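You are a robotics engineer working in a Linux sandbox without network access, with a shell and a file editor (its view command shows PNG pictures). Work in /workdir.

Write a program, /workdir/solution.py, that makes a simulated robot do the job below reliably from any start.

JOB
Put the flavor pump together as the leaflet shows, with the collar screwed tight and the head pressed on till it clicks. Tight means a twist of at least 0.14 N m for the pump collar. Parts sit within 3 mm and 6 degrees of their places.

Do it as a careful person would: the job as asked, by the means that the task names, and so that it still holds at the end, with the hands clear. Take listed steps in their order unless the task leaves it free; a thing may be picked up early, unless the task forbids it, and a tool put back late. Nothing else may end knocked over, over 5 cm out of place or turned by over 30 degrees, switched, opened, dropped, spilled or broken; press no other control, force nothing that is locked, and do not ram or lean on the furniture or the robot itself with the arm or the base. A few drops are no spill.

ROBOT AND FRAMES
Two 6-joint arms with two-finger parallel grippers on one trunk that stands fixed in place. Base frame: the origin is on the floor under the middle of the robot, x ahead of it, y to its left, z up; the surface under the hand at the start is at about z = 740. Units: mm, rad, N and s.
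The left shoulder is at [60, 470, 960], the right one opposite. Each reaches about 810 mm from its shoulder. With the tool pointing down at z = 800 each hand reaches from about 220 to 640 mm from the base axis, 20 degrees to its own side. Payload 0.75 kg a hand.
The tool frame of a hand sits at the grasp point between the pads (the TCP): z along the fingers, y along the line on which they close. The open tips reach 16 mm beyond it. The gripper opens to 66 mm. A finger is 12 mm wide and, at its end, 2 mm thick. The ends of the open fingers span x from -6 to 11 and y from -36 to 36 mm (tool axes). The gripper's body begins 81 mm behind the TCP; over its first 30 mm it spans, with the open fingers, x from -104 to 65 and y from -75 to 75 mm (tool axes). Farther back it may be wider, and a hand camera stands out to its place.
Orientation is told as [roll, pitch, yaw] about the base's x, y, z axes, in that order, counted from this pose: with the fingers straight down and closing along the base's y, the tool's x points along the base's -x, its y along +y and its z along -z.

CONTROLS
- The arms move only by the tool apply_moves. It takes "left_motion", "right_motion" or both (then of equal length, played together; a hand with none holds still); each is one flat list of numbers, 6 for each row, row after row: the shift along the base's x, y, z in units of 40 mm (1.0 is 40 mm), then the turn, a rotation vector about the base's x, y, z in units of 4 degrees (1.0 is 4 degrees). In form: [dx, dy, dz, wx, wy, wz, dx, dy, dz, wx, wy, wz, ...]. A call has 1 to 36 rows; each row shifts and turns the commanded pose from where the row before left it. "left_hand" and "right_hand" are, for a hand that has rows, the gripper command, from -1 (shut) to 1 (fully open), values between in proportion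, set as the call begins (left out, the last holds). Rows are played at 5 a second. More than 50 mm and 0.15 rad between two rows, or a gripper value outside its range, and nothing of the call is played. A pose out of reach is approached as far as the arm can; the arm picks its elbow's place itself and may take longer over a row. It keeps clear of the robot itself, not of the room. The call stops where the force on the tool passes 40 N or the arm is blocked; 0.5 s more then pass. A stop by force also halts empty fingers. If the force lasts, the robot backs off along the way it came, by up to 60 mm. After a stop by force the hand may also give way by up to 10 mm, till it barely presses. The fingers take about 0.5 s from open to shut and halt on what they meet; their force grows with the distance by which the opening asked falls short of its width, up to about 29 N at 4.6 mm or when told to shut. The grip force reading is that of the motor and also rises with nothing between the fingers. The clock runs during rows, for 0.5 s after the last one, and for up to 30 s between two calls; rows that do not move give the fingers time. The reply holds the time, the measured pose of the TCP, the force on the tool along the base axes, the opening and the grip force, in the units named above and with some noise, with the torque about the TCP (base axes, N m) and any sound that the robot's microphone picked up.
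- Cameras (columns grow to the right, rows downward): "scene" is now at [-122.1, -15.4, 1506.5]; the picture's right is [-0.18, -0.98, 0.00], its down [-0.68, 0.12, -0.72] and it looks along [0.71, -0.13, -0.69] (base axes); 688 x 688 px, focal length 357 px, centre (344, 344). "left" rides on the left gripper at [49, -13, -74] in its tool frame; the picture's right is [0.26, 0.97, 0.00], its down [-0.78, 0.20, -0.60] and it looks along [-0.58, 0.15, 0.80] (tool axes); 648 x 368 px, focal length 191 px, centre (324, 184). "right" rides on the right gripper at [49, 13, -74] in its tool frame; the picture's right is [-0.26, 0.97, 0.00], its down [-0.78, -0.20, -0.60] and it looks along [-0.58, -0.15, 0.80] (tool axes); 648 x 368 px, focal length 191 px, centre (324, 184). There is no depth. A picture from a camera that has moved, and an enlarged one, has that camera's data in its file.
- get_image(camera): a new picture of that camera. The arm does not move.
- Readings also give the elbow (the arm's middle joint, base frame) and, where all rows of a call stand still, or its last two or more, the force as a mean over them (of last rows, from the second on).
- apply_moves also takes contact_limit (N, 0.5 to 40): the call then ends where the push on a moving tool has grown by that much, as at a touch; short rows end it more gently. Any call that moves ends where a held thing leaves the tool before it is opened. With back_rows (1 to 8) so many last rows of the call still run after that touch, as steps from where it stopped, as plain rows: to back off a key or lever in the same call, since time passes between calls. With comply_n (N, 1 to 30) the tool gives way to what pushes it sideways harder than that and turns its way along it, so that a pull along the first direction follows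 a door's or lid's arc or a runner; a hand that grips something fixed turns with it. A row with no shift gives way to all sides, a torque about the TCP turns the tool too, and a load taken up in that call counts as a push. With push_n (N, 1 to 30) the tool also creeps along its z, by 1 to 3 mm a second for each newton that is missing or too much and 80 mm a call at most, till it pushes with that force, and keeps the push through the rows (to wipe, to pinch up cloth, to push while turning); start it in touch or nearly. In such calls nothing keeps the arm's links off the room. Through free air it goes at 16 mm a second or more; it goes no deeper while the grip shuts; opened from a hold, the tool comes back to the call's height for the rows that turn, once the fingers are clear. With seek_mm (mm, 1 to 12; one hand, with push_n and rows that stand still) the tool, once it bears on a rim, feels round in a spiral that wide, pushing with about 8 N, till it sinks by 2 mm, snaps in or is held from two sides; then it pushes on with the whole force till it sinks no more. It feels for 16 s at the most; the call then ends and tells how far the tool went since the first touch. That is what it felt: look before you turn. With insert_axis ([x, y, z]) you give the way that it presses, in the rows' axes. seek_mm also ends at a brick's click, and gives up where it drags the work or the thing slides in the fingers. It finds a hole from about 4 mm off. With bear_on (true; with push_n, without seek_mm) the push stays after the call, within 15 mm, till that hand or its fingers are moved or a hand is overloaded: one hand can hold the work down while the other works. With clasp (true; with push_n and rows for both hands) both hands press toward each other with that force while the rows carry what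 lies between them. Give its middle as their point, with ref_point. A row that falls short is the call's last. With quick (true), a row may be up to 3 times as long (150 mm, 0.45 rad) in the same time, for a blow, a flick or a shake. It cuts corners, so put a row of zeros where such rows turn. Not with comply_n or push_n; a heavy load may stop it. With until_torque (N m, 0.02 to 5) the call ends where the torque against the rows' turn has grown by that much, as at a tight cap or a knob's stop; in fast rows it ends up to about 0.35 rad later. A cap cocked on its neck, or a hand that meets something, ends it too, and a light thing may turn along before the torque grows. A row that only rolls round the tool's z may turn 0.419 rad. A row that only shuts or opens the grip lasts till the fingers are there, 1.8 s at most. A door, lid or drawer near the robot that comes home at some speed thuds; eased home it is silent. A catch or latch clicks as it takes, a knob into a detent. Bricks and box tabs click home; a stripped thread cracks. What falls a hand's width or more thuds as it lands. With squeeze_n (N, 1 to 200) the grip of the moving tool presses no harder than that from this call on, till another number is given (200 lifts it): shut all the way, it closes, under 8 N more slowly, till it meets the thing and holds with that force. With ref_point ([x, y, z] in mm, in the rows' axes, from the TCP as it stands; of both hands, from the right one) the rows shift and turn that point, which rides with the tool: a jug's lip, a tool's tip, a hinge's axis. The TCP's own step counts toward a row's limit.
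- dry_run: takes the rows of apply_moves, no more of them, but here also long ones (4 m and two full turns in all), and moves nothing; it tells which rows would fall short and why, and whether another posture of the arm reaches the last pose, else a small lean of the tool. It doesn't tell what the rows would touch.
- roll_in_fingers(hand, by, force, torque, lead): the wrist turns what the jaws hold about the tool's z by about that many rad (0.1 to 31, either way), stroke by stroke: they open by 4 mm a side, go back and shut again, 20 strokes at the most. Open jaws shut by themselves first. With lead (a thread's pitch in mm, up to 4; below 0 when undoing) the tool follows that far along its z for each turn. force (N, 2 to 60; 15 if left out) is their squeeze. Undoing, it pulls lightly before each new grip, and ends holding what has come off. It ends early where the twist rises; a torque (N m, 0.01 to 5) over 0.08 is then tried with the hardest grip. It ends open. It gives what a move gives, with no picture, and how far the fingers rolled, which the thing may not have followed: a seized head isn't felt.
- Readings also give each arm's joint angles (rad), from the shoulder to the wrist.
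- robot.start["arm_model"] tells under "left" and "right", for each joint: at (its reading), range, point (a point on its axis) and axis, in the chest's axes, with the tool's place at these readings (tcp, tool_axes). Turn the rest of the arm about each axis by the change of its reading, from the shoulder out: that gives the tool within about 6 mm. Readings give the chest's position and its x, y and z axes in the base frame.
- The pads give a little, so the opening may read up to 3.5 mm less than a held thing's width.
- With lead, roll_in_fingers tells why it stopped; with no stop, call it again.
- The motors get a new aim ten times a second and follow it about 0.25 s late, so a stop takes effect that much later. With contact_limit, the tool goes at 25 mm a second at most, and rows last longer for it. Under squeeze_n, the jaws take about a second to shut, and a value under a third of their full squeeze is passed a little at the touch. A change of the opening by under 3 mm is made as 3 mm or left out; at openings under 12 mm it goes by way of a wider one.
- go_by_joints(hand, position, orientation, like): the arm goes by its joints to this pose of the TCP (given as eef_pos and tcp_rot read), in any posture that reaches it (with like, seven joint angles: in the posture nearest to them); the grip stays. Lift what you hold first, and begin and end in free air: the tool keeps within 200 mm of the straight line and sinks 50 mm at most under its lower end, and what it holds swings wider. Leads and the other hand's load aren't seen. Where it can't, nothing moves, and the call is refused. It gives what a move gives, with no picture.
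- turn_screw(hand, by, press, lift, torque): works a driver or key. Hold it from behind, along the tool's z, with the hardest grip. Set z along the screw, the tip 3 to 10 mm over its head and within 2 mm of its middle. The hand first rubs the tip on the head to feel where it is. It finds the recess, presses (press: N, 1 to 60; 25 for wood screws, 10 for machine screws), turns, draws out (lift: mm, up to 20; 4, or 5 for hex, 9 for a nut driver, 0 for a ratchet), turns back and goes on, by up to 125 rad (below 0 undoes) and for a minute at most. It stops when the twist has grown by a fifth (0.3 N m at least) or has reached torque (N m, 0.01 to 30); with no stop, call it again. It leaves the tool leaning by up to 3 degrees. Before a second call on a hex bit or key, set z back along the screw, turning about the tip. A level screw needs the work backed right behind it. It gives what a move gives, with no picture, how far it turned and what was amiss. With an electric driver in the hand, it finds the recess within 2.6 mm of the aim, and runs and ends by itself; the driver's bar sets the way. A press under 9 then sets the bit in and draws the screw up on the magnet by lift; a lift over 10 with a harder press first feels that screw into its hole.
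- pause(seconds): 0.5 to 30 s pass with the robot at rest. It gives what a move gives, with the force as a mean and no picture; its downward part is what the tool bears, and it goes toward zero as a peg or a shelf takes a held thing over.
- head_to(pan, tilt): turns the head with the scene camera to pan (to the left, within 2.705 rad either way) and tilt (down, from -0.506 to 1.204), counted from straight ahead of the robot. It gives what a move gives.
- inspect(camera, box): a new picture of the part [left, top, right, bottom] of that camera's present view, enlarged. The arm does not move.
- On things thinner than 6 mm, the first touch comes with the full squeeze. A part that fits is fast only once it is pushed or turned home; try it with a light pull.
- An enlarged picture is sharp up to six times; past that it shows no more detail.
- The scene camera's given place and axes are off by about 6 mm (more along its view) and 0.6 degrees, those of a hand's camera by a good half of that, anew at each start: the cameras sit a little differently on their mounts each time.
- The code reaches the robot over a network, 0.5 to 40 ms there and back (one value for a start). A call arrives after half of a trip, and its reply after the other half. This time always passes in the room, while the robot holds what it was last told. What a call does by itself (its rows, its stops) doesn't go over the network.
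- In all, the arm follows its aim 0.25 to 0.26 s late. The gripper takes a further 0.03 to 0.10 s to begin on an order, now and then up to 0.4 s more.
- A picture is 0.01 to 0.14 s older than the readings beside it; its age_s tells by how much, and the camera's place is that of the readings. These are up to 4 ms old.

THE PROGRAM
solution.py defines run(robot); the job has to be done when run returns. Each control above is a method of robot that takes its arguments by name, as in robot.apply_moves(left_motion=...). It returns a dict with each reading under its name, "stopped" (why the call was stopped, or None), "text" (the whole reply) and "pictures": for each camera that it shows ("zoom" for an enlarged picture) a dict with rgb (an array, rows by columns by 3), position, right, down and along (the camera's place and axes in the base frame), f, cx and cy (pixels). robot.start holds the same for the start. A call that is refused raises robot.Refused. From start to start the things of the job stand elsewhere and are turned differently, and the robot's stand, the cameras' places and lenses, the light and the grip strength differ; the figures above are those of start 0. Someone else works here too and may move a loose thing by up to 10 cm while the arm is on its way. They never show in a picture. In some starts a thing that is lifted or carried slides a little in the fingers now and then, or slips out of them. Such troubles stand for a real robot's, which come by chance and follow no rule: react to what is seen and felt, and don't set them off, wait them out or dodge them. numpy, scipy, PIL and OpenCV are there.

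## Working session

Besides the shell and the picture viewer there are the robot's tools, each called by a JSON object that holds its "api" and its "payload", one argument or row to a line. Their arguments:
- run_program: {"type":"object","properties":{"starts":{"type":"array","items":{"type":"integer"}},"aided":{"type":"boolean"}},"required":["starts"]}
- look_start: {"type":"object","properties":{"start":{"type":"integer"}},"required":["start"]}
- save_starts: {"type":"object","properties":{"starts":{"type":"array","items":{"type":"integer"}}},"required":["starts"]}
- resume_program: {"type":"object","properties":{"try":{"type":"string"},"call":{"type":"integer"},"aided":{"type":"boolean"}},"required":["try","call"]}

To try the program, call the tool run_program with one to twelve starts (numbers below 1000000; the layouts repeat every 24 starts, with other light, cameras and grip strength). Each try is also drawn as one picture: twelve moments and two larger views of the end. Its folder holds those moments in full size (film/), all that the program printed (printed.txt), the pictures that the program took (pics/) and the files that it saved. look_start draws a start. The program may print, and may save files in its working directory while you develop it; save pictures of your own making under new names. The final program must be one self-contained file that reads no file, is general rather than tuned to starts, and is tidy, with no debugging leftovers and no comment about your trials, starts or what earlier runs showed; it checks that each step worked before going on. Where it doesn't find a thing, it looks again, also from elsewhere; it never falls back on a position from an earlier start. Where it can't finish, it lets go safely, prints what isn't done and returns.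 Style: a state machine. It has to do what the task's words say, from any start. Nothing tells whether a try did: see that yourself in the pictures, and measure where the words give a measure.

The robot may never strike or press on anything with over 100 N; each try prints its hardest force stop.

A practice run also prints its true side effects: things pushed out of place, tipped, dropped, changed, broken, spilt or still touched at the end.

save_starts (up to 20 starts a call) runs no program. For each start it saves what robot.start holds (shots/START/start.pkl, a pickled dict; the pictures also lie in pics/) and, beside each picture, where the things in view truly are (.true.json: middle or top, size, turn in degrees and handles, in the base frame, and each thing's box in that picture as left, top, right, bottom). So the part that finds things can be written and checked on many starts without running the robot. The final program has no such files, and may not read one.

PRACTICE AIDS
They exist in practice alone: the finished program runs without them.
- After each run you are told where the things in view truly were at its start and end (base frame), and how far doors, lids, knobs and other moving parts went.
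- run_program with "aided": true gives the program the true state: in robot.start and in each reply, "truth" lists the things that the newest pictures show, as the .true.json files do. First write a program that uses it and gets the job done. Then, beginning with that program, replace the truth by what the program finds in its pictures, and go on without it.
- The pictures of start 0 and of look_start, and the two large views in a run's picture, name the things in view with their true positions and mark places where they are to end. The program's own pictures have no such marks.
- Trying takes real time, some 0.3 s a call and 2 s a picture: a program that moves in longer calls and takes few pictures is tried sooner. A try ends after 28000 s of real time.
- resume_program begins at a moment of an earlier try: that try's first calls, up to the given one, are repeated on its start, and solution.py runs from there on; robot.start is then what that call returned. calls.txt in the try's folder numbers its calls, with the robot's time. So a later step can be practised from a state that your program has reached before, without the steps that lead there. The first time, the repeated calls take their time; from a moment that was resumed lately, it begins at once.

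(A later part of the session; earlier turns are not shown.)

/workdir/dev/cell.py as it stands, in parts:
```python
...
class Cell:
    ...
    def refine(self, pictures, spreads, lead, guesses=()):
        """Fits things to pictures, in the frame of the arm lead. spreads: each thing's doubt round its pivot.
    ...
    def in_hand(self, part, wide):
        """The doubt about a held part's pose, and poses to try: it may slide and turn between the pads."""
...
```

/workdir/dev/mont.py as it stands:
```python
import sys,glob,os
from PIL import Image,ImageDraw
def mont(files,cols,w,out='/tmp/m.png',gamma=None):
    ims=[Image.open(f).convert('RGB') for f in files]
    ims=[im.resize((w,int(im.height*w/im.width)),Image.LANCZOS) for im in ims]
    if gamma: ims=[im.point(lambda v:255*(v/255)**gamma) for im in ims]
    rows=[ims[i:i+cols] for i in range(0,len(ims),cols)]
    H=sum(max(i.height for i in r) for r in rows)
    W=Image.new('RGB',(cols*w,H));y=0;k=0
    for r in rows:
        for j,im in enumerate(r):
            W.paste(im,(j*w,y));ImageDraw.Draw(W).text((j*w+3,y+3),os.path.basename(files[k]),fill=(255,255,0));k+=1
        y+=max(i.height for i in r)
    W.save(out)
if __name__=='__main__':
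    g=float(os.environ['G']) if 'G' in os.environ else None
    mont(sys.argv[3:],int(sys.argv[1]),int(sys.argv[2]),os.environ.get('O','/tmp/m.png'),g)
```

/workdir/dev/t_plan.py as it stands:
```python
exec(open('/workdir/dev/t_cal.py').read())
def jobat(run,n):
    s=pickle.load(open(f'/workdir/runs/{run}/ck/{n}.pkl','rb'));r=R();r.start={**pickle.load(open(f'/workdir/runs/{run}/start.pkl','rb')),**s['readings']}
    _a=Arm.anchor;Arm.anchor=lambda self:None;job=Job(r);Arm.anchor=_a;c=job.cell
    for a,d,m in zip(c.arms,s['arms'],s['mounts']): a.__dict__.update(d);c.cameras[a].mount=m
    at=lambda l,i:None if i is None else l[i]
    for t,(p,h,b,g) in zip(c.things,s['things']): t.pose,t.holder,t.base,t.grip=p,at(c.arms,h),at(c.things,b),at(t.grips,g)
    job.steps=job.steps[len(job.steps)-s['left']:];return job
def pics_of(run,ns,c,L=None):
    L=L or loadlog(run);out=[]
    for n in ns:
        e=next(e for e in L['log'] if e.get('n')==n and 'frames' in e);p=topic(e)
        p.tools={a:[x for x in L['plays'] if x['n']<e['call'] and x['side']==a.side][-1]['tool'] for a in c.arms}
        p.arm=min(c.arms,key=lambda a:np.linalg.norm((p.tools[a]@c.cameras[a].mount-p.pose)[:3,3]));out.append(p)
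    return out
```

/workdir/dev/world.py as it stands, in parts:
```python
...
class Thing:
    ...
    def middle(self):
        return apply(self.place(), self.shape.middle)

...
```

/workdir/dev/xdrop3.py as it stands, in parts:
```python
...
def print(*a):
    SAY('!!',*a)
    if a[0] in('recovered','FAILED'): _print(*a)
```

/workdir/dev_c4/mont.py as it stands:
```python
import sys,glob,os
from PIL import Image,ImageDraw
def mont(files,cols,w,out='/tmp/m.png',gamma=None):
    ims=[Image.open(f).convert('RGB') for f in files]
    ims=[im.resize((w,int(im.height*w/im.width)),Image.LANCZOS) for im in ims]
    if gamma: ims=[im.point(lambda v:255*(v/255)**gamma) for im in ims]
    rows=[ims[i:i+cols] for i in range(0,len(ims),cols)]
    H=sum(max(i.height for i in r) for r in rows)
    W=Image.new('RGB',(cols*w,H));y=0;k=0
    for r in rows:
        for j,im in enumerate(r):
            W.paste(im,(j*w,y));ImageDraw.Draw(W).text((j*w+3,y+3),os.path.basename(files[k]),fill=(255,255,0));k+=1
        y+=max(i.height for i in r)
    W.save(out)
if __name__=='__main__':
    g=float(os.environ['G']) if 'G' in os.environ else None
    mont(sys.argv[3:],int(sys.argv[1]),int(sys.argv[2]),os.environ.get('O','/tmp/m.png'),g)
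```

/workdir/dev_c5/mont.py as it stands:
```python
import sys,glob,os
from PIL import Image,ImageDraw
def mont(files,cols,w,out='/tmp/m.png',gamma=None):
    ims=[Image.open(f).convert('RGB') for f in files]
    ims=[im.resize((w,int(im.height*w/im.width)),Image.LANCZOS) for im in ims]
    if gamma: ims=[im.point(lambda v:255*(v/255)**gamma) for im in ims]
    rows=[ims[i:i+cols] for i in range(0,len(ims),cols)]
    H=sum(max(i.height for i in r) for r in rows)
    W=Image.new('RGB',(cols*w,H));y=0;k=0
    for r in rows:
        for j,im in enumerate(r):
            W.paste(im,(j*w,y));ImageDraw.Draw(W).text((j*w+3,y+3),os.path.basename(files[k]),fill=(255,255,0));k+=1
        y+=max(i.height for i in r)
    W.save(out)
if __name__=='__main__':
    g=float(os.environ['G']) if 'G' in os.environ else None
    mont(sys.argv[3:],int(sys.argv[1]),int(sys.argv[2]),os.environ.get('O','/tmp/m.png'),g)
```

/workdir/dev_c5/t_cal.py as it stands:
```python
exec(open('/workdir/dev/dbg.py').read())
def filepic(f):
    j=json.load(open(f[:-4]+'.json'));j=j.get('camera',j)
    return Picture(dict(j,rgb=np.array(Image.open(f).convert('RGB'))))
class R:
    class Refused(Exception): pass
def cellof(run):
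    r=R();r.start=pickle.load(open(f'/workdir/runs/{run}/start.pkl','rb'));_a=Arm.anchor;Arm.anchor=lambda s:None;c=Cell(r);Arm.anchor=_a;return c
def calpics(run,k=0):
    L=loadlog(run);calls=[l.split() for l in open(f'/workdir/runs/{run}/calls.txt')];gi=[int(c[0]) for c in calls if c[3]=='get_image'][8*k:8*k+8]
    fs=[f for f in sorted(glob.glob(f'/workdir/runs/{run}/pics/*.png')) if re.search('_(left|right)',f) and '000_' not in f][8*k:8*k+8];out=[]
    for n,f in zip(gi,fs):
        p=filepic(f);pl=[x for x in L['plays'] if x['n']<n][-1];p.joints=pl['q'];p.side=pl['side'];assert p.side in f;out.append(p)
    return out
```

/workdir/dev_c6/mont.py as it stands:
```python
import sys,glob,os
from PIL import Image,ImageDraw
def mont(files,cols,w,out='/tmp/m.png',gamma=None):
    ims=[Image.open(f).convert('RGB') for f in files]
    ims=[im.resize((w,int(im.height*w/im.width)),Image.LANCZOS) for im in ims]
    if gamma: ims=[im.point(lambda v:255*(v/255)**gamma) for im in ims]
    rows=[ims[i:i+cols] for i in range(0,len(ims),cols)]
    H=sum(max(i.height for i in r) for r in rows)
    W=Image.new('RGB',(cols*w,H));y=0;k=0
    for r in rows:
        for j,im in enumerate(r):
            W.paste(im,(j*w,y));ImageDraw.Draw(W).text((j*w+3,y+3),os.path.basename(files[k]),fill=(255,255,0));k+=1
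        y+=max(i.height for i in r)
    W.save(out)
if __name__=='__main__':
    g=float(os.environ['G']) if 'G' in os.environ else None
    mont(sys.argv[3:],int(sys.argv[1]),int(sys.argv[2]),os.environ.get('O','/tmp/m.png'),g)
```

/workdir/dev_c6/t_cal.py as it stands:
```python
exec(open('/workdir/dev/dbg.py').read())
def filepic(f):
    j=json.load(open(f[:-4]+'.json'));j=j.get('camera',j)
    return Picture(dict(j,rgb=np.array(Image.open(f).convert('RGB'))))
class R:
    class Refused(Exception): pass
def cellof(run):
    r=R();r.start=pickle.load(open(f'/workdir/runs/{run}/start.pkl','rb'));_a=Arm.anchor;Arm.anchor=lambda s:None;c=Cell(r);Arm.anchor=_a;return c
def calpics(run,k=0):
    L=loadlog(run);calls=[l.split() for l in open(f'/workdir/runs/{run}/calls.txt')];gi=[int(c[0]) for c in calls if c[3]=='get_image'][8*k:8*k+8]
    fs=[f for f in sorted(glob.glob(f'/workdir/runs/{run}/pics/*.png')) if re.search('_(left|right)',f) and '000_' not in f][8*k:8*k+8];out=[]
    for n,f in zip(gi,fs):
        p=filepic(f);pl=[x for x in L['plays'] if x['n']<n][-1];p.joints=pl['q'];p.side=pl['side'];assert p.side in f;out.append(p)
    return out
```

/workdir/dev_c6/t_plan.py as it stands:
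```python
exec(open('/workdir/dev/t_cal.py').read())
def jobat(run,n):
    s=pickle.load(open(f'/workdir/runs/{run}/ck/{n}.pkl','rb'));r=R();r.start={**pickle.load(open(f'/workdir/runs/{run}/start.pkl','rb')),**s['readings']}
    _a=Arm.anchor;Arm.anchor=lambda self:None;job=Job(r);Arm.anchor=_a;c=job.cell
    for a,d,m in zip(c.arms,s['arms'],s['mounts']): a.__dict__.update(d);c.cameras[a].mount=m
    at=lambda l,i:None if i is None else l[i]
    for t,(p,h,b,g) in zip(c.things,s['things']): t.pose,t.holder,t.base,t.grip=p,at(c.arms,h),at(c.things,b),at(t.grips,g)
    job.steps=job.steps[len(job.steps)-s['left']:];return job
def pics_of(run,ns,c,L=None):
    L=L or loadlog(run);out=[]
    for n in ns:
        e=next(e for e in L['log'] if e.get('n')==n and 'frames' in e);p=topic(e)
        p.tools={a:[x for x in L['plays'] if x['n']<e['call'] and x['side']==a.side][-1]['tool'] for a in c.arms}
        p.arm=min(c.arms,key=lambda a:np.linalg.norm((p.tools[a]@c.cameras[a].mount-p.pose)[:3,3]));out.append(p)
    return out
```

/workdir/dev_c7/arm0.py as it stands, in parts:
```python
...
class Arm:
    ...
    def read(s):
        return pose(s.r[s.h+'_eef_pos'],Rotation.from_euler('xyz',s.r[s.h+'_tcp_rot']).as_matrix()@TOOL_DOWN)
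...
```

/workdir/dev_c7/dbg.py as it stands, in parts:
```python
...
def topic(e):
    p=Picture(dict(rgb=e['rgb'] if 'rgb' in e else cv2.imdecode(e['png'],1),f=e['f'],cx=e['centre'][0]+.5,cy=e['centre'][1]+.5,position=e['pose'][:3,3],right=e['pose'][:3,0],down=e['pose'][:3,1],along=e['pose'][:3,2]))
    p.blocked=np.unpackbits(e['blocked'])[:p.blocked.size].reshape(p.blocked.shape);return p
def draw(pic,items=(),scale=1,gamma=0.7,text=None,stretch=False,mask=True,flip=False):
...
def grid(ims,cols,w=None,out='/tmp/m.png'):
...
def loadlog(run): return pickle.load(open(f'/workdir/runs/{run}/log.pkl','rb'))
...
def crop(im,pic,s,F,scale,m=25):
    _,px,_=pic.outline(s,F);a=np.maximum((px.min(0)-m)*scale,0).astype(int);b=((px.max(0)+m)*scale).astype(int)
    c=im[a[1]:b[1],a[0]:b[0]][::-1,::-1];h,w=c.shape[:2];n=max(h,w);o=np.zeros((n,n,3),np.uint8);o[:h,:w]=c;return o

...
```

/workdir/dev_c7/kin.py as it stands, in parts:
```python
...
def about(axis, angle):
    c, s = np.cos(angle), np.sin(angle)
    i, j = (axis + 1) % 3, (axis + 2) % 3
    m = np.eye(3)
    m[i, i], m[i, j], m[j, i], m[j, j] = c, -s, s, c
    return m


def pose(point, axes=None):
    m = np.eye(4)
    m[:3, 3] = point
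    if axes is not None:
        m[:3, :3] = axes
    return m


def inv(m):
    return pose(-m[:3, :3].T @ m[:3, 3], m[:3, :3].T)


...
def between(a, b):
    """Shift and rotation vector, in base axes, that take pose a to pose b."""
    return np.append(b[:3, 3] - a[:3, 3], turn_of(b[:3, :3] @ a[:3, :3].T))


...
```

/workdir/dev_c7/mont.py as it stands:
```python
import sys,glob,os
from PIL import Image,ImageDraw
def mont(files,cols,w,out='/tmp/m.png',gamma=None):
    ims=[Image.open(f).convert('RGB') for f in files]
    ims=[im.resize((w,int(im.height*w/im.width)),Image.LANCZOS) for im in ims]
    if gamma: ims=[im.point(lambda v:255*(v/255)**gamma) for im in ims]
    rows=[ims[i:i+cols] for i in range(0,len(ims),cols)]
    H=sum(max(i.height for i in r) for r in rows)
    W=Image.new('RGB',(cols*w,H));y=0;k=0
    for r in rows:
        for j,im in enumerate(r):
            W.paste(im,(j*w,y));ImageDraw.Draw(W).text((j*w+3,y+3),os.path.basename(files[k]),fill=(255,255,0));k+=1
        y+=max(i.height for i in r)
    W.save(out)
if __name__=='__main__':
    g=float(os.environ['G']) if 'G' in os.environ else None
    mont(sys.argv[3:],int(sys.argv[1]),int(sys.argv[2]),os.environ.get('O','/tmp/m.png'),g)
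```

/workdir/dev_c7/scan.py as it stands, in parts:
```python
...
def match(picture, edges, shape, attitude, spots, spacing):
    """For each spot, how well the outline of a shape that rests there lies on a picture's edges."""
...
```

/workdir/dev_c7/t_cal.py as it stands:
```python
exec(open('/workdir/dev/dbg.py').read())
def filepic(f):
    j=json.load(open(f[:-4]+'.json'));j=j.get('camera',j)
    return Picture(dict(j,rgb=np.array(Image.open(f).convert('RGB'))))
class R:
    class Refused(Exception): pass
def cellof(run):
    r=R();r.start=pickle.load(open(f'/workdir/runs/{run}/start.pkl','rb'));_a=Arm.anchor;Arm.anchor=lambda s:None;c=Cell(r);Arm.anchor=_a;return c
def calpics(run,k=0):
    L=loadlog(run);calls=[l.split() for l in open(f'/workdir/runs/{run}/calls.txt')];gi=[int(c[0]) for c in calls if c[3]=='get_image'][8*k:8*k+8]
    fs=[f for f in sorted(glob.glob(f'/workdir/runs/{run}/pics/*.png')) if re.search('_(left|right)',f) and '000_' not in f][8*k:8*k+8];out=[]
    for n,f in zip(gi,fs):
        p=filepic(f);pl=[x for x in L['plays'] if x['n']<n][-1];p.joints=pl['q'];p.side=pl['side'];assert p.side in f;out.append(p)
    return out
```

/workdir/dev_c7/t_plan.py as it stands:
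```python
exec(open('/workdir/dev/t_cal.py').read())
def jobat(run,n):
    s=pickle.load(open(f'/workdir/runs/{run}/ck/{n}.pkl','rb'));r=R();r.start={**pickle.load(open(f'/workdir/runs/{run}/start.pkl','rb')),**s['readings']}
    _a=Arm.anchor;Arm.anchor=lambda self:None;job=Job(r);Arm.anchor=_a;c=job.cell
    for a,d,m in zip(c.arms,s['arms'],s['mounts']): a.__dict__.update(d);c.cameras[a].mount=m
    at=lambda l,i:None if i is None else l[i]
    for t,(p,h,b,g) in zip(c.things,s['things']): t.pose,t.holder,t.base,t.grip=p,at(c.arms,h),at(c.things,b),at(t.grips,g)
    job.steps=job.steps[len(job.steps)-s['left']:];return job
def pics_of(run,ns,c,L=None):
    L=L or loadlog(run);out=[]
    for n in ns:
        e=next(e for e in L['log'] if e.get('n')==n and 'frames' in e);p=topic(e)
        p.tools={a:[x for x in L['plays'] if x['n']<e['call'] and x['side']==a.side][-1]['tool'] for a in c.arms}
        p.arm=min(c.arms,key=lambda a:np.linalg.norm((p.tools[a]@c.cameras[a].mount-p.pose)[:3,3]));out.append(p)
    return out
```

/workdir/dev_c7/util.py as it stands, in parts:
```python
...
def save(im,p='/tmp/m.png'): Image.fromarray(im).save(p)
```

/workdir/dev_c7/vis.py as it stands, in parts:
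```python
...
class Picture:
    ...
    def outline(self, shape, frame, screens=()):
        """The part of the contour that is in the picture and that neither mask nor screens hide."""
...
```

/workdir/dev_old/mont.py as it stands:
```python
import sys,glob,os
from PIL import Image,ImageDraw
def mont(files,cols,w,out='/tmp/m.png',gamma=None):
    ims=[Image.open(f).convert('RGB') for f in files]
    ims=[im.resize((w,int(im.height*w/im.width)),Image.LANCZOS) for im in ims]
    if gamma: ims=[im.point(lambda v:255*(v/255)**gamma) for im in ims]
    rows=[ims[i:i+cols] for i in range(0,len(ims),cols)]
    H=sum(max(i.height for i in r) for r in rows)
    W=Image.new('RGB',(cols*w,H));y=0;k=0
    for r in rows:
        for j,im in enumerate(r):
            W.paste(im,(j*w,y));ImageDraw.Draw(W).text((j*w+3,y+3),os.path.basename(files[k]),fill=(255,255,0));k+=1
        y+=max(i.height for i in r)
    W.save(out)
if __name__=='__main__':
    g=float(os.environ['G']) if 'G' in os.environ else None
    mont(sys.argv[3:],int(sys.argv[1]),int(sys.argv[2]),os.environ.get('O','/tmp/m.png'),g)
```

```bash
cd /workdir; cp final_037.py solution.py; cd runs; for s in 216 217 219 221 223; do echo == $s; grep -E "drop head|plan|truth head|!! (Setback: [^d]|rec|FAIL)|gripped|stop" 039_start$s/say.txt | awk '/truth head/{t=$3$4$5" tilt "$9; if(t!=p) print "   T",t; p=t; next} /plan/{printf "  P %s %s c%s l%s h%s %s %s %s", $2,$3,$4,$5,$6,$7,$8,$9; next} /gripped/{print " g",$NF; next} /drop head/{print "DROP"; next} {print}' | cut -c1-130; done
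```

```text
== 216
  P head right c7.19 l50.0 h24    g 31.9
DROP
   T [425.0,-309.0,751.0] tilt 82
  P head right c9.32 l14.49 h5 [ 0.42 0. g 26.8
   T [340.0,4.0,754.0] tilt 0
  P head right c9.3 l54.7 h24    g 31.9
!! recovered head 1 0
DROP
   T [414.0,-199.0,751.0] tilt 82
  P head right c9.08 l14.58 h5 [ -0.37 0.21 g 26.8
   T [327.0,-231.0,754.0] tilt 0
  P head right c7.86 l50.35 h24    g 31.9
!! recovered head 4 0
DROP
   T [324.0,35.0,754.0] tilt 0
  P head right c6.7 l50.49 h24    g 32.1
!! recovered head 0 0
DROP
   T [394.0,-60.0,757.0] tilt 82
  P head right c9.81 l12.77 h5 [ 0.37 0.21 g 26.8
   T [333.0,128.0,754.0] tilt 0
  P head left c12.18 l54.58 h24    g 31.9
!! recovered head 4 0
== 217
  P head right c3.93 l40.0 h24    g 32.2
DROP
   T [409.0,-283.0,751.0] tilt 82
  P head right c10.04 l14.78 h5 [ 0. 0.42 g 26.8
   T [403.0,131.0,754.0] tilt 0
  P head left c1.02 l10.01 h24 [ 0. 0. g 32.2
  P head right c3.38 l40.0 h24    g 32.0
!! recovered head 0 0
DROP
   T [394.0,-186.0,754.0] tilt 0
  P head right c8.8 l40.19 h24    g 32.2
!! recovered head 1 0
DROP
   T [392.0,-206.0,751.0] tilt 82
  P head right c9.25 l14.95 h5 [ 0.37 0.21 g 26.8
!! Setback: there is no place to put the head down
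!! recovered head 0 1
DROP
   T [551.0,-157.0,754.0] tilt 180
  P head right c1.41 l15.45 h5 [ -0. 0.01 g 26.5
   T [333.0,-1.0,754.0] tilt 180
  P head left c2.52 l30.45 h5 [ 0. 0.98 g 26.8
   T [336.0,237.0,751.0] tilt 82
  P head left c10.26 l14.61 h5 [ 0. 0.42 g 26.8
   T [333.0,249.0,754.0] tilt 0
  P head left c12.82 l55.29 h24    g 32.0
!! recovered head 28 0
== 219
  P head right c4.04 l45.0 h24    g 32.2
DROP
   T [377.0,-149.0,754.0] tilt 180
  P head right c2.82 l49.9 h5 [ 0. 0.98 g 26.9
   T [330.0,-5.0,751.0] tilt 82
  P head left c9.29 l23.79 h5 [ -0.42 0. g 26.9
   T [322.0,241.0,754.0] tilt 0
  P head left c3.1 l24.49 h24 [ 0. 0. g 32.5
  P head right c3.79 l45.0 h24    g 30.8
!! recovered head 0 0
DROP
   T [401.0,-142.0,751.0] tilt 82
  P head right c10.25 l14.67 h5 [ 0.37 0.21 g 26.9
   T [339.0,130.0,754.0] tilt 0
  P head right c2.83 l30.11 h24 [ 0. 0. g 32.2
  P head right c3.43 l45.0 h24    g 32.2
!! recovered head 1 0
DROP
   T [465.0,-105.0,751.0] tilt 82
  P head right c14.45 l10.64 h5 [ -0.21 0.37 g 26.9
   T [404.0,-118.0,754.0] tilt 0
  P head right c4.19 l40.04 h24    g 32.2
!! recovered head 1 0
DROP
   T [491.0,-125.0,754.0] tilt 0
  P head right c3.83 l39.89 h24    g 32.2
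!! recovered head 1 0
== 221
  P head right c4.6 l45.0 h24    g 32.2
DROP
   T [488.0,-270.0,751.0] tilt 82
  P head right c10.38 l15.03 h5 [ 0.42 0. g 26.9
   T [340.0,5.0,754.0] tilt 0
  P head right c3.45 l40.07 h24    g 32.2
!! recovered head 0 0
DROP
   T [502.0,-217.0,754.0] tilt 180
  P head right c1.15 l10.38 h5 [ -0.01 0.01 g 24.9
   T [336.0,-111.0,754.0] tilt 180
  P head right c2.77 l50.67 h5 [ 0.85 0.49 g 26.9
   T [330.0,-1.0,751.0] tilt 82
  P head left c10.05 l32.91 h5 [ 0.21 -0.37 g 28.3
   T [406.0,-4.0,754.0] tilt 0
  P head right c6.44 l35.25 h24    g 32.2
!! recovered head 1 0
DROP
   T [436.0,-88.0,771.0] tilt 80
  P head left c6.89 l45.9 h24 [ 0. 0. g 29.7
   T [317.0,-11.0,754.0] tilt 180
  P head left c3.74 l39.3 h5 [ 0.85 -0.49!! Setback: the head isn't where it was
   T [375.0,-54.0,754.0] tilt 180
  P head right c3.24 l30.8 h5 [ -0. -0.98 g 26.9
   T [337.0,-229.0,751.0] tilt 82
  P head right c9.53 l15.04 h5 [ -0. -0.42 g 26.9
   T [336.0,-247.0,754.0] tilt 0
  P head right c5.27 l45.34 h24    g 32.2
!! recovered head 0 1
DROP
   T [516.0,-155.0,766.0] tilt 163
  P head right c1.5 l15.89 h5 [ -0.26 -0.14 g 26.3
   T [330.0,-122.0,754.0] tilt 180
  P head right c2.68 l50.56 h5 [ 0.85 0.49 g 26.9
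  stop right stopped in row 24 (right hand): the held thing left the tool; the commanded pose is now the measured one  [299.78  21
!! Setback: the right arm was stopped
   T [297.0,-4.0,754.0] tilt 180
  P head left c2.55 l28.94 h5 [ 0. 0.98 g 26.9
   T [332.0,237.0,751.0] tilt 82
  P head left c10.82 l14.66 h5 [ 0. 0.42 g 26.9
!! Setback: there is no place to put the head down
!! recovered head 0 2
== 223
  P head right c4.23 l45.0 h24   !! Setback: the head isn't where it was
   T [372.0,-365.0,754.0] tilt 0
  P head right c4.42 l45.04 h24    g 32.0
DROP
   T [376.0,-380.0,754.0] tilt 0
  P head right c4.43 l45.03 h24    g 32.0
!! recovered head 1 0
DROP
   T [338.0,-81.0,751.0] tilt 82
  P head left c9.56 l28.6 h5 [ -0.37 0.21 g 26.9
   T [318.0,242.0,754.0] tilt 0
  P head left c2.66 l29.23 h24 [ 0. 0. g 32.0
  P head right c3.56 l45.0 h24    g 31.6
!! recovered head 0 0
DROP
   T [346.0,-238.0,754.0] tilt 180
  P head right c2.76 l43.81 h5 [ 0. 0.98 g 26.9
   T [322.0,-7.0,751.0] tilt 82
  P head left c9.01 l23.77 h5 [ -0.42 0. g 26.9
   T [316.0,238.0,754.0] tilt 0
  P head left c10.76 l50.3 h24    g 30.8
!! recovered head 2 0
DROP
   T [461.0,142.0,751.0] tilt 82
  P head left c4.14 l7.4 h5 [ 0.6 -0.79 g 26.1
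   T [325.0,119.0,751.0] tilt 82
  P head left c11.11 l14.76 h5 [ 0.37 -0.21 g 26.9
   T [332.0,-130.0,754.0] tilt 0
  P head right c3.51 l45.1 h24    g 32.4
!! recovered head 1 0
```

```bash
cd /workdir/runs; tail -14 039_start217/say.txt | cut -c1-170; ls 039_start217/v | tail -4; cd 039_start217/v; python3 /workdir/dev/mont.py 2 600 $(ls | tail -4); cat ../../039_start225/say.txt | tail -32 | cut -c1-150
```

```text
SURVEY head call 552 t 1424 cpu 1432 MB 293
  made out 40 head [308. 243. 760.] [329.89 250.47 754.74] [(139, 0, 145, 56)]
   truth head [333.0, 249.0, 754.0] [740.0, 768.0] 112.0 0 @ 566
  made out 41 head [329.89 250.47 754.74] [329.44 250.55 755.66] [(364, 0, -46, 68)]
   truth head [333.0, 249.0, 754.0] [740.0, 768.0] 112.0 0 @ 576
PICK head call 576 t 1510 cpu 1521 MB 293
  plan head left 12.82 55.29 24 
    42 head [0.71] [ 1.5 -1.4 -0.5 -0.  -0.2  0.3]
    43 head [0.71 0.65] [ 0.3 -0.  -0.1 -0.1 -0.4 -0.2]
  gripped [-1.38  0.41 -0.85] 32.0
INSERT head call 595 t 1571 cpu 1521 MB 293
    44 head [0.43] [  1.3   0.4  -6.9   0.4 -15.8  -1.6]
!! recovered head 28 0
    45 head [0.38] [ -2.2  -0.3  -1.7  -0.1 -14.1   3.2]
042_pick_head.jpg
043_pick_head.jpg
044_insert_head.jpg
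045_insert_head.jpg
SURVEY head call 28 t 69 cpu 6 MB 249
PICK head call 31 t 69 cpu 11 MB 249
  plan head right 12.77 45.0 24 
    0 head [0.77] [ 4.6 -1.3  1.  -0.1  0.   0.5]
    1 head [0.78 0.78] [ 0.3 -0.2  0.5 -0.2  0.1  0.1]
  gripped [-1.09 -0.14 -2.22] 32.2
INSERT head call 50 t 104 cpu 12 MB 249
  drop head 0.62 [ 571.36 -181.54  959.81] 194.37
!! Setback: dropped head
RECOVER head call 54 t 115 cpu 13 MB 249
SURVEY head call 57 t 118 cpu 13 MB 249
  made out 2 head [ 701. -152.  760.] [ 691.07 -132.77  752.3 ] [(143, 82, 177, 6)]
   truth head [692.0, -139.0, 751.0] [726.0, 776.0] -138.0 82 @ 72
  made out 3 head [ 691.07 -132.77  752.3 ] [ 690.13 -133.61  753.67] [(361, 82, 177, 7)]
   truth head [692.0, -139.0, 751.0] [726.0, 776.0] -138.0 82 @ 81
PICK head call 81 t 201 cpu 264 MB 258
!! Setback: no hand can take the head to its place
RECOVER head call 81 t 201 cpu 359 MB 258
SURVEY head call 83 t 233 cpu 359 MB 258
PICK head call 87 t 239 cpu 360 MB 258
!! Setback: no hand can take the head to its place
RECOVER head call 87 t 239 cpu 460 MB 258
SURVEY head call 89 t 271 cpu 460 MB 258
PICK head call 92 t 271 cpu 462 MB 258
!! Setback: no hand can take the head to its place
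RECOVER head call 92 t 271 cpu 553 MB 258
SURVEY head call 94 t 302 cpu 553 MB 258
PICK head call 97 t 302 cpu 555 MB 258
!! Setback: no hand can take the head to its place
GIVE_UP head call 97 t 302 cpu 651 MB 258
!! Not done: head; head; head; head
!! FAILED head
```

View /tmp/m.png

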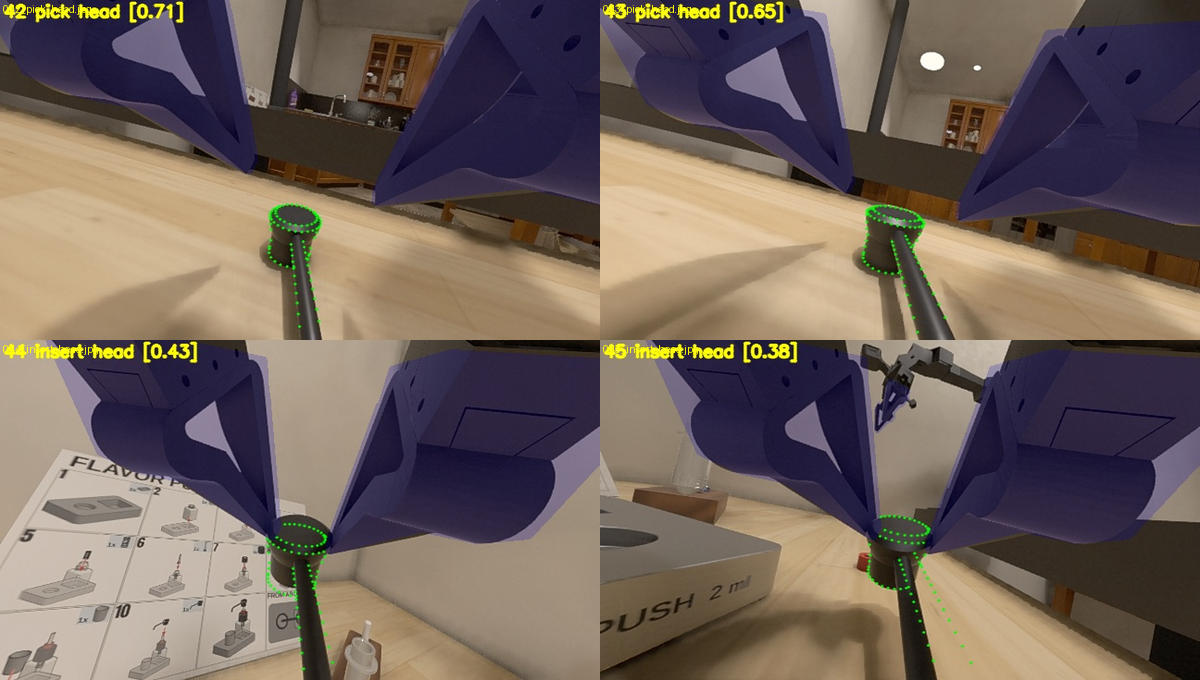

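```bash
cd /workdir/runs; python3 - <<'E'
import glob,re,collections,numpy as np
N=collections.Counter();out=[]
for f in sorted(glob.glob('0[23]*_start*/say.txt')):
    L=open(f).read().split('\n')
    for i,l in enumerate(L):
        if l.startswith(('INSERT','SET_DOWN')) and i+1<len(L):
            m=re.match(r'\s+(\d+) (\w+) \[([^]]*)\] \[([^]]*)\]',L[i+1])
            if m:
                x=np.array(m.group(4).split(),float);sh=np.array(m.group(3).split(),float);N[m.group(2)]+=1
                if np.abs(x[[0,2]]).max()>4.5 or np.abs(x[3:]).max()>6: out.append((f[:-8],l.split()[0][:3],m.group(1),m.group(2),x,sh))
        if 'held thing left' in l: 
            st=next(k for k in L[i::-1] if re.match('[A-Z_]+ ',k));out.append((f[:-8],'LEFT',st.split(' call')[0],next((k.split()[-1] for k in L[i::-1] if 'gripped' in k),'')))
print(N)
for o in out: print(*o)
E
```

```text
Counter({'jar': 107, 'head': 82, 'collar': 63, 'cup': 43, 'plunger': 42, 'barrel': 40, 'spring': 39, 'ball': 38, 'ring': 38})
026_start35 LEFT PICK jar 34.8
026_start37 LEFT INSERT cup 43.6
028_start73 LEFT PICK jar 34.6
028_start78 LEFT INSERT jar 34.6
028_start81 INS 12 barrel [ 5.9  0.  -0.4 -0.1  2.8  0. ] [0.64  nan 0.63 0.47]
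029_start100 LEFT PICK jar 35.0
029_start101 LEFT INSERT jar 35.6
029_start101 LEFT INSERT jar 35.6
029_start102 LEFT INSERT jar 35.3
029_start102 LEFT INSERT jar 35.0
030_start125 SET 27 jar [ -0.4   0.5 -13.7  -0.5  -0.8  -0.2] [0.25]
030_start125 INS 33 jar [  2.5   0.  -17.2   1.   -1.3   0.4] [0.27 0.65 0.3  0.63]
030_start125 INS 37 jar [ 4.7  0.1 -0.7  0.1 -1.2  1.7] [0.32 0.69 0.21 0.68]
030_start126 SET 6 jar [ 2.   0.1 -1.3 -0.5  6.8 -1.6] [0.61]
030_start126 LEFT INSERT jar 34.5
032_start129 SET 44 collar [ 0.  -0.1 -5.1 -0.1 -2.9 -0. ] [0.73]
033_start145 INS 66 jar [-1.2  0.2 -5.3 -0.2 -3.  -0.1] [0.38 0.65 0.66 0.62]
033_start147 LEFT INSERT jar 55.7
033_start155 SET 2 jar [ 0.2  0.2 -5.8 -0.3 -1.7  3.7] [0.57]
035_start145 INS 9 jar [ -2.7  -0.4 -11.   -0.9   0.3   1.2] [0.26 0.68 0.23 0.69]
035_start145 INS 11 jar [  4.   -0.2 -13.5  -0.2  -0.5   0.1] [0.31  nan 0.27 0.69]
035_start145 INS 15 jar [  1.2   0.1 -19.2  -0.6   1.5   3.2] [0.21  nan 0.27 0.69]
035_start145 SET 16 jar [ -1.2  -0.1 -26.9   0.4  12.9  -0.5] [0.46]
035_start145 INS 27 jar [-1.3  0.  -5.5 -0.1 -2.5  0.4] [0.56 0.65 0.47 0.66]
036_start169 SET 97 collar [ 2.  -0.1 -7.5 -0.1 -7.3 -0.1] [0.65]
036_start172 LEFT PICK barrel 31.3
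036_start172 LEFT PICK barrel 31.3
036_start174 INS 33 spring [-1.7 -0.  -8.   0.  10.2 -0. ] [0.22 0.58 0.44 0.65]
036_start177 INS 43 spring [-4.9 -0.2  1.6 -0.3  0.6  0.1] [0.29 0.57 0.45 0.61]
036_start178 INS 33 spring [-0.1 -0.3  4.7 -0.5  0.5  0. ] [0.29 0.72 0.56 0.69]
036_start180 INS 35 spring [-4.7 -0.2  0.7 -0.1 -1.3 -0. ] [0.28 0.62 0.46 0.59]
039_start216 SET 33 head [ 0.3 -0.   0.  -0.2  6.9 -6. ] [0.76]
039_start217 SET 11 head [-0.  -0.  -4.4  0.  -8.5 -1.3] [0.73]
039_start217 INS 44 head [  1.3   0.4  -6.9   0.4 -15.8  -1.6] [0.43]
039_start219 INS 19 head [-2.3 -0.1  0.2 -0.5 -0.2  6.5] [0.89]
039_start221 SET 36 head [-1.1  0.3 -1.8  0.2  7.7 -6.3] [0.52]
039_start221 LEFT SET_DOWN head 26.9
039_start221 SET 68 head [-1.1  0.1  0.7  1.  -2.8 -6.3] [0.66]
```

```bash
cd /workdir/dev; cat > /tmp/t3.py <<'E'
exec(open('/workdir/dev/t_plan.py').read())
job=jobat('039_start217',595);c=job.cell;h=c.head;L=loadlog('039_start217')
p=pics_of('039_start217',[44],c,L)[0]
doubt,g=c.in_hand(h,True)
for extra in ((),(0.3,),(0.3,0.45),(0.35,)):
    t=time.time();gs=g+[(0,0,z,0,s*b,0) for z in (0,-9) for b in extra for s in (-1,1)]
    P,sh=c.refine([p],{h:doubt},h.holder,gs)[h];d=between(h.pose@h.pivot,P@h.pivot);print(extra,sh,d[:3],np.degrees(d[3:]),time.time()-t)
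E
python3 /tmp/t3.py
```

```text
() [0.43] [4.93 0.34 5.05] [  1.07 -15.81   1.21] 0.409848690032959
(0.3,) [0.55] [2.15 0.27 0.55] [  2.59 -19.98   2.08] 0.4737217426300049
(0.3, 0.45) [0.55] [2.15 0.27 0.55] [  2.59 -19.98   2.08] 0.5637454986572266
(0.35,) [0.55] [2.14 0.28 0.55] [  2.62 -19.92   2.07] 0.48549866676330566
```

```bash
cd /workdir/runs; grep -n -E "collar|!!|sunk" 036_start169/say.txt | grep -v "^[0-9]*:    " | cut -c1-170 | head -50; grep -n -E "ball|!!" 036_start177/say.txt | grep -v "^[0-9]*:    " | cut -c1-170 | head -40
```

```text
12:  sunk 19.72 [-4.25  2.42] 4.31 34.4
26:!! Setback: dropped barrel
41:  sunk 58.56 [-1.03 -0.57] 8.51 23.8
56:  sunk 0.99 [-0.2   0.59] 1.73 10.3
72:  sunk 14.22 [-1.53 -0.75] 4.73 16.0
88:  sunk 19.52 [-1.07 -0.29] 4.47 8.6
93:SURVEY collar call 476 t 706 cpu 59 MB 258
94:PICK collar call 481 t 717 cpu 60 MB 258
95:  plan collar left 0.33 15.0 22 [  0.   0.   1. 340.  60. 740.]
99:SET_DOWN collar call 513 t 759 cpu 68 MB 258
101:SURVEY collar call 526 t 776 cpu 68 MB 258
102:PICK collar call 530 t 781 cpu 69 MB 261
103:  plan collar right 5.61 40.0 22 
107:INSERT collar call 564 t 824 cpu 70 MB 261
108:  drop collar 0.34 [407.4   35.62 858.05] 100.45
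110:!! Setback: dropped collar
111:RECOVER collar call 568 t 831 cpu 70 MB 261
112:SURVEY collar call 572 t 836 cpu 70 MB 261
113:  made out 51 collar [ 230. -209.  760.] [ 231.96 -204.84  764.68] [(196, 90, -27, 0), (186, 89, 152, 89)]
114:   truth collar [232.0, -206.0, 763.0] [731.0, 794.0] -117.0 90 @ 584
115:  made out 52 collar [ 231.96 -204.84  764.68] [ 232.76 -205.64  764.96] [(327, 90, -27, 0), (303, 90, 152, 0)]
116:   truth collar [232.0, -206.0, 763.0] [731.0, 794.0] -117.0 90 @ 591
117:PICK collar call 591 t 878 cpu 84 MB 285
118:  plan collar right 4.73 40.04 22 
122:INSERT collar call 615 t 919 cpu 85 MB 285
125:  sunk 23.1 [ 0.26 -0.08] 4.4 42.6
127:  sunk 23.05 [-0.33 -0.66] 4.56 42.6
129:  sunk 23.09 [-0.62 -0.55] 5.66 42.6
131:  sunk 23.05 [ 0.4  -0.13] 4.2 42.6
133:  sunk 22.99 [-0.93 -1.32] 4.45 42.6
135:  sunk 23.21 [0.15 1.11] 5.43 42.6
136:!! Setback: the collar doesn't go in
137:RECOVER collar call 759 t 1083 cpu 89 MB 285
138:SURVEY collar call 762 t 1086 cpu 89 MB 285
139:INSERT collar call 767 t 1099 cpu 90 MB 285
142:  sunk 18.72 [-1.27 -1.32] 5.09 42.6
144:  sunk 19.74 [-0.87  0.39] 5.66 42.6
146:  sunk 23.31 [-2.14 -0.39] 6.13 42.6
148:  sunk 23.33 [ 1.16 -1.17] 5.02 42.6
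150:  sunk 23.8 [-0.92 -1.25] 5.48 42.6
152:  sunk 23.27 [0.46 1.02] 4.98 42.6
153:!! Setback: the collar doesn't go in
154:RECOVER collar call 920 t 1271 cpu 95 MB 285
155:SURVEY collar call 923 t 1274 cpu 95 MB 285
156:INSERT collar call 928 t 1286 cpu 96 MB 296
159:  sunk 24.01 [ 0.04 -0.38] 5.36 42.6
161:  sunk 25.16 [-0.44 -0.29] 5.64 42.6
163:  sunk 25.46 [-1.26 -0.83] 4.68 42.6
165:  sunk 29.51 [ 0.53 -0.1 ] 5.28 42.6
167:  sunk 30.61 [-0.22 -1.07] 4.21 42.6
32:SURVEY ball call 187 t 278 cpu 20 MB 247
33:PICK ball call 192 t 289 cpu 21 MB 247
34:  plan ball right 4.84 10.0 6 
39:INSERT ball call 228 t 329 cpu 22 MB 247
40:  drop ball 0.41 [ 617.82 -255.47  858.9 ] 113.88
42:!! Setback: dropped ball
43:RECOVER ball call 232 t 337 cpu 22 MB 247
44:SURVEY ball call 235 t 340 cpu 22 MB 247
45:  made out 20 ball [ 605. -344.  760.] [ 586.05 -333.08  772.15] [(37, 0, 4, 4)]
46:   truth ball [618.0, -263.0, 746.0] [738.0, 754.0] -97.0 15 @ 249
47:  made out 21 ball [ 586.05 -333.08  772.15] [ 586.25 -332.88  771.88] [(37, 0, -32, 41)]
48:   truth ball [618.0, -263.0, 746.0] [738.0, 754.0] -97.0 15 @ 249
49:PICK ball call 259 t 398 cpu 28 MB 258
50:  plan ball right 9.33 10.0 6 
53:!! Setback: the ball isn't where it was
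54:RECOVER ball call 265 t 410 cpu 28 MB 258
55:SURVEY ball call 268 t 413 cpu 28 MB 258
56:  made out 24 ball [ 585.7  -332.49  771.77] None []
57:   truth ball [618.0, -263.0, 746.0] [738.0, 754.0] -97.0 15 @ 249
58:  found ball 1.34 [ 669.18 -325.35  740.  ] 0.0
59:PICK ball call 281 t 442 cpu 32 MB 259
60:  plan ball right 7.0 20.0 6 
62:!! Setback: the ball isn't where it was
63:RECOVER ball call 284 t 451 cpu 32 MB 259
64:SURVEY ball call 286 t 453 cpu 32 MB 259
65:  made out 26 ball [ 669.18 -325.35  746.  ] None []
66:   truth ball [618.0, -263.0, 746.0] [738.0, 754.0] -97.0 15 @ 299
67:  found ball 1.35 [ 669.14 -325.33  740.  ] 0.0
68:PICK ball call 299 t 482 cpu 34 MB 259
69:  plan ball right 9.41 25.0 6 
71:!! Setback: the ball isn't where it was
72:RECOVER ball call 302 t 487 cpu 34 MB 259
73:SURVEY ball call 304 t 489 cpu 34 MB 259
74:  made out 28 ball [ 669.14 -325.33  746.  ] None []
75:   truth ball [618.0, -263.0, 746.0] [738.0, 754.0] -97.0 15 @ 317
76:  found ball 1.3 [ 669.28 -325.23  740.  ] 0.0
77:PICK ball call 317 t 520 cpu 36 MB 268
78:  plan ball right 10.58 25.0 6 
80:!! Setback: the ball isn't where it was
81:GIVE_UP ball call 321 t 531 cpu 37 MB 268
```

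```bash
cd /workdir/runs/036_start169/v; sed -n '118,126p' ../say.txt | cut -c1-170; python3 - <<'E'
from PIL import Image
import glob
a=Image.open(glob.glob('052*')[0]);print(a.size)
w=a.width//3
for k in range(3): a.crop((k*w,0,(k+1)*w,a.height)).save(f'/tmp/c{k}.png')
E
G=0.7 python3 /workdir/dev/mont.py 3 420 /tmp/c0.png /tmp/c1.png /tmp/c2.png 054* 055* 056*
```

```text
  plan collar right 4.73 40.04 22 
    53 collar [0.57] [ 1.   0.8 -0.8  0.1  0.1  0. ]
    54 collar [0.57 0.57] [ 0.   0.1 -0.2  0.1  0.2 -0. ]
  gripped [-1.76 -1.08 -1.62] 43.1
INSERT collar call 615 t 919 cpu 85 MB 285
    56 collar [0.73 0.73 0.91 0.58] [0.6 0.1 0.9 0.  0.5 0. ] [ 1.3 -1.   1.2 -0.1  0.1 -0. ]
    58 collar [0.9  0.78 0.81 0.62] [ 0.2 -0.1 -0.3 -0.  -0.  -0. ] [-0.5  0.1  0.  -0.2  0.2  0. ]
  sunk 23.1 [ 0.26 -0.08] 4.4 42.6
    60 collar [0.88 0.79 0.81 0.65] [ 0.1 -0.  -0.   0.1 -0.1  0. ] [ 1.  -0.5  0.   0.  -0.   0. ]
(1944, 368)
```

View /tmp/m.png

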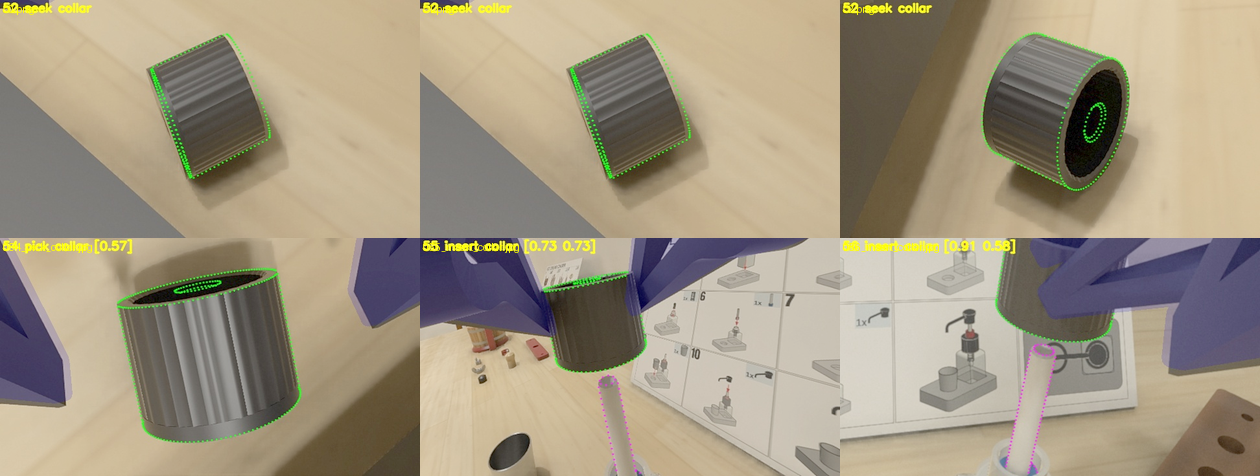

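```bash
cd /workdir/dev; cat t_s2.py; cat t_seek.py; cat > /tmp/t4.py <<'E'
exec(open('/workdir/dev/t_plan.py').read())
run='036_start169';job=jobat(run,591);c=job.cell;h=c.collar;L=loadlog(run);ims=[]
for n in (51,52):
  pics=[topic(e) for e in L['log'] if e['tag']=='seek' and e['n']==n]
  for p in pics: p.arm=c.arms[1];p.tools={a:p.pose@inv(c.cameras[a].mount) for a in c.arms}
  P0=jobat(run,591).cell.collar.pose
  for flip in (0,1):
    h.pose=P0@(pose([0,0,34],about(0,np.pi)) if flip else np.eye(4));h.pivot=pose(h.shape.middle)
    for _ in range(3): h.pose,sh=c.refine(pics,{h:[4,4,4,.12,.12,1e-6]},pics[0].arm)[h]
    cn=np.array([len(p.outline(h.shape,inv(p.pose)@h.pose)[0]) for p in pics]);print(n,flip,sh,cn,((sh-.2)*cn).round(),h.middle())
    if n==52: ims+=[draw(p,[(h.shape,inv(p.pose)@h.pose)],flip=True) for p in pics[1:]]
grid(ims,2)
E
python3 /tmp/t4.py
```

```text
exec(open('/workdir/dev/t_seek.py').read().split("if __name__=='__main__':\n    k,m")[0])
want=[int(a) for a in sys.argv[2:]]
for run,n,es in cases(sys.argv[1]):
    if n not in want: continue
    c,t,pics,ray,got,u=setup(run,es);t.likeness-=0.1;print(run[4:],n,t.name,ray.point[:2].round(),u and (u['centre'],u['tilt']),[int(p.f) for p in pics],end='');c.make_out(t,pics,ray)
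exec(open('/workdir/dev/t_cal.py').read())
def cases(pat):
    for d in sorted(glob.glob('/workdir/runs/'+pat)):
        run=os.path.basename(d)
        if not os.path.exists(d+'/log.pkl'): continue
        L=[e for e in loadlog(run)['log'] if e['tag']=='seek']
        for n in sorted({e['n'] for e in L}): yield run,n,[e for e in L if e['n']==n]
def setup(run,es):
    c=cellof(run);e=es[0];t=next(t for t in c.things if t.name==e['name'])
    for o in c.things: o.pose=e['poses'][o.name]
    got=t.pose;t.pose=None;t.home=e['home'];pics=[topic(e) for e in es]
    for p in pics: p.arm=c.arms[0];p.tools={c.arms[0]:p.pose}
    ray=Ray(e['point'],e['slope'] if 'slope' in e else np.array([-122,-15,1506.])-e['point'])
    return c,t,pics,ray,got,e['truth'].get(NAMES[t.name])
def DEV(c,part,pics,ray,found):
    f=sorted(found[1:],key=lambda f:-f[0]);seen=[]
    for m,p in f:
        k=(int(m),int(np.degrees(np.arccos(min(p[2,2],1)))),int(np.degrees(np.arctan2(p[1,2],p[0,2]))),int(np.degrees(np.arctan2(p[2,1],-p[2,0]))%90))
        if not any(abs(k[1]-s[1])+abs(k[2]-s[2])*(k[1]>8)<10 for s in seen): seen.append(k)
    sh=None if part.pose is None else c.refine(pics,{part:[1e-3]*6},c.arms[0])[part][1]
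    cn=None if sh is None else np.array([len(p.outline(part.shape,inv(p.pose)@part.pose)[0]) for p in pics])
    print('  ',None if sh is None else round(np.nansum(sh*cn)/cn.sum(),2),None if part.pose is None else apply(part.pose,part.shape.middle).round(),sh,seen[:2],flush=True)
if __name__=='__main__':
    k,m=int(sys.argv[2]),int(sys.argv[3])
    for i,(run,n,es) in enumerate(cases(sys.argv[1])):
        if i%m!=k or run[-3:]=='120' and n>8 or run[-3:]=='127' and n>31: continue
        c,t,pics,ray,got,u=setup(run,es);print(run[4:],n,t.name,ray.point[:2].round(),u and (u['centre'],u['tilt']),end='');c.make_out(t,pics,ray)
51 0 [0.77 0.77 0.62] [122 122 138] [70. 70. 57.] [ 231.97 -204.85  764.68]
51 1 [0.72 0.72 0.69] [101 101 167] [52. 52. 82.] [ 232.01 -205.03  764.93]
52 0 [0.79 0.78 0.61] [203 203 223] [119. 118.  91.] [ 232.76 -205.62  764.95]
52 1 [0.77 0.77 0.65] [163 163 263] [ 93.  92. 118.] [ 232.91 -205.99  765.27]
```

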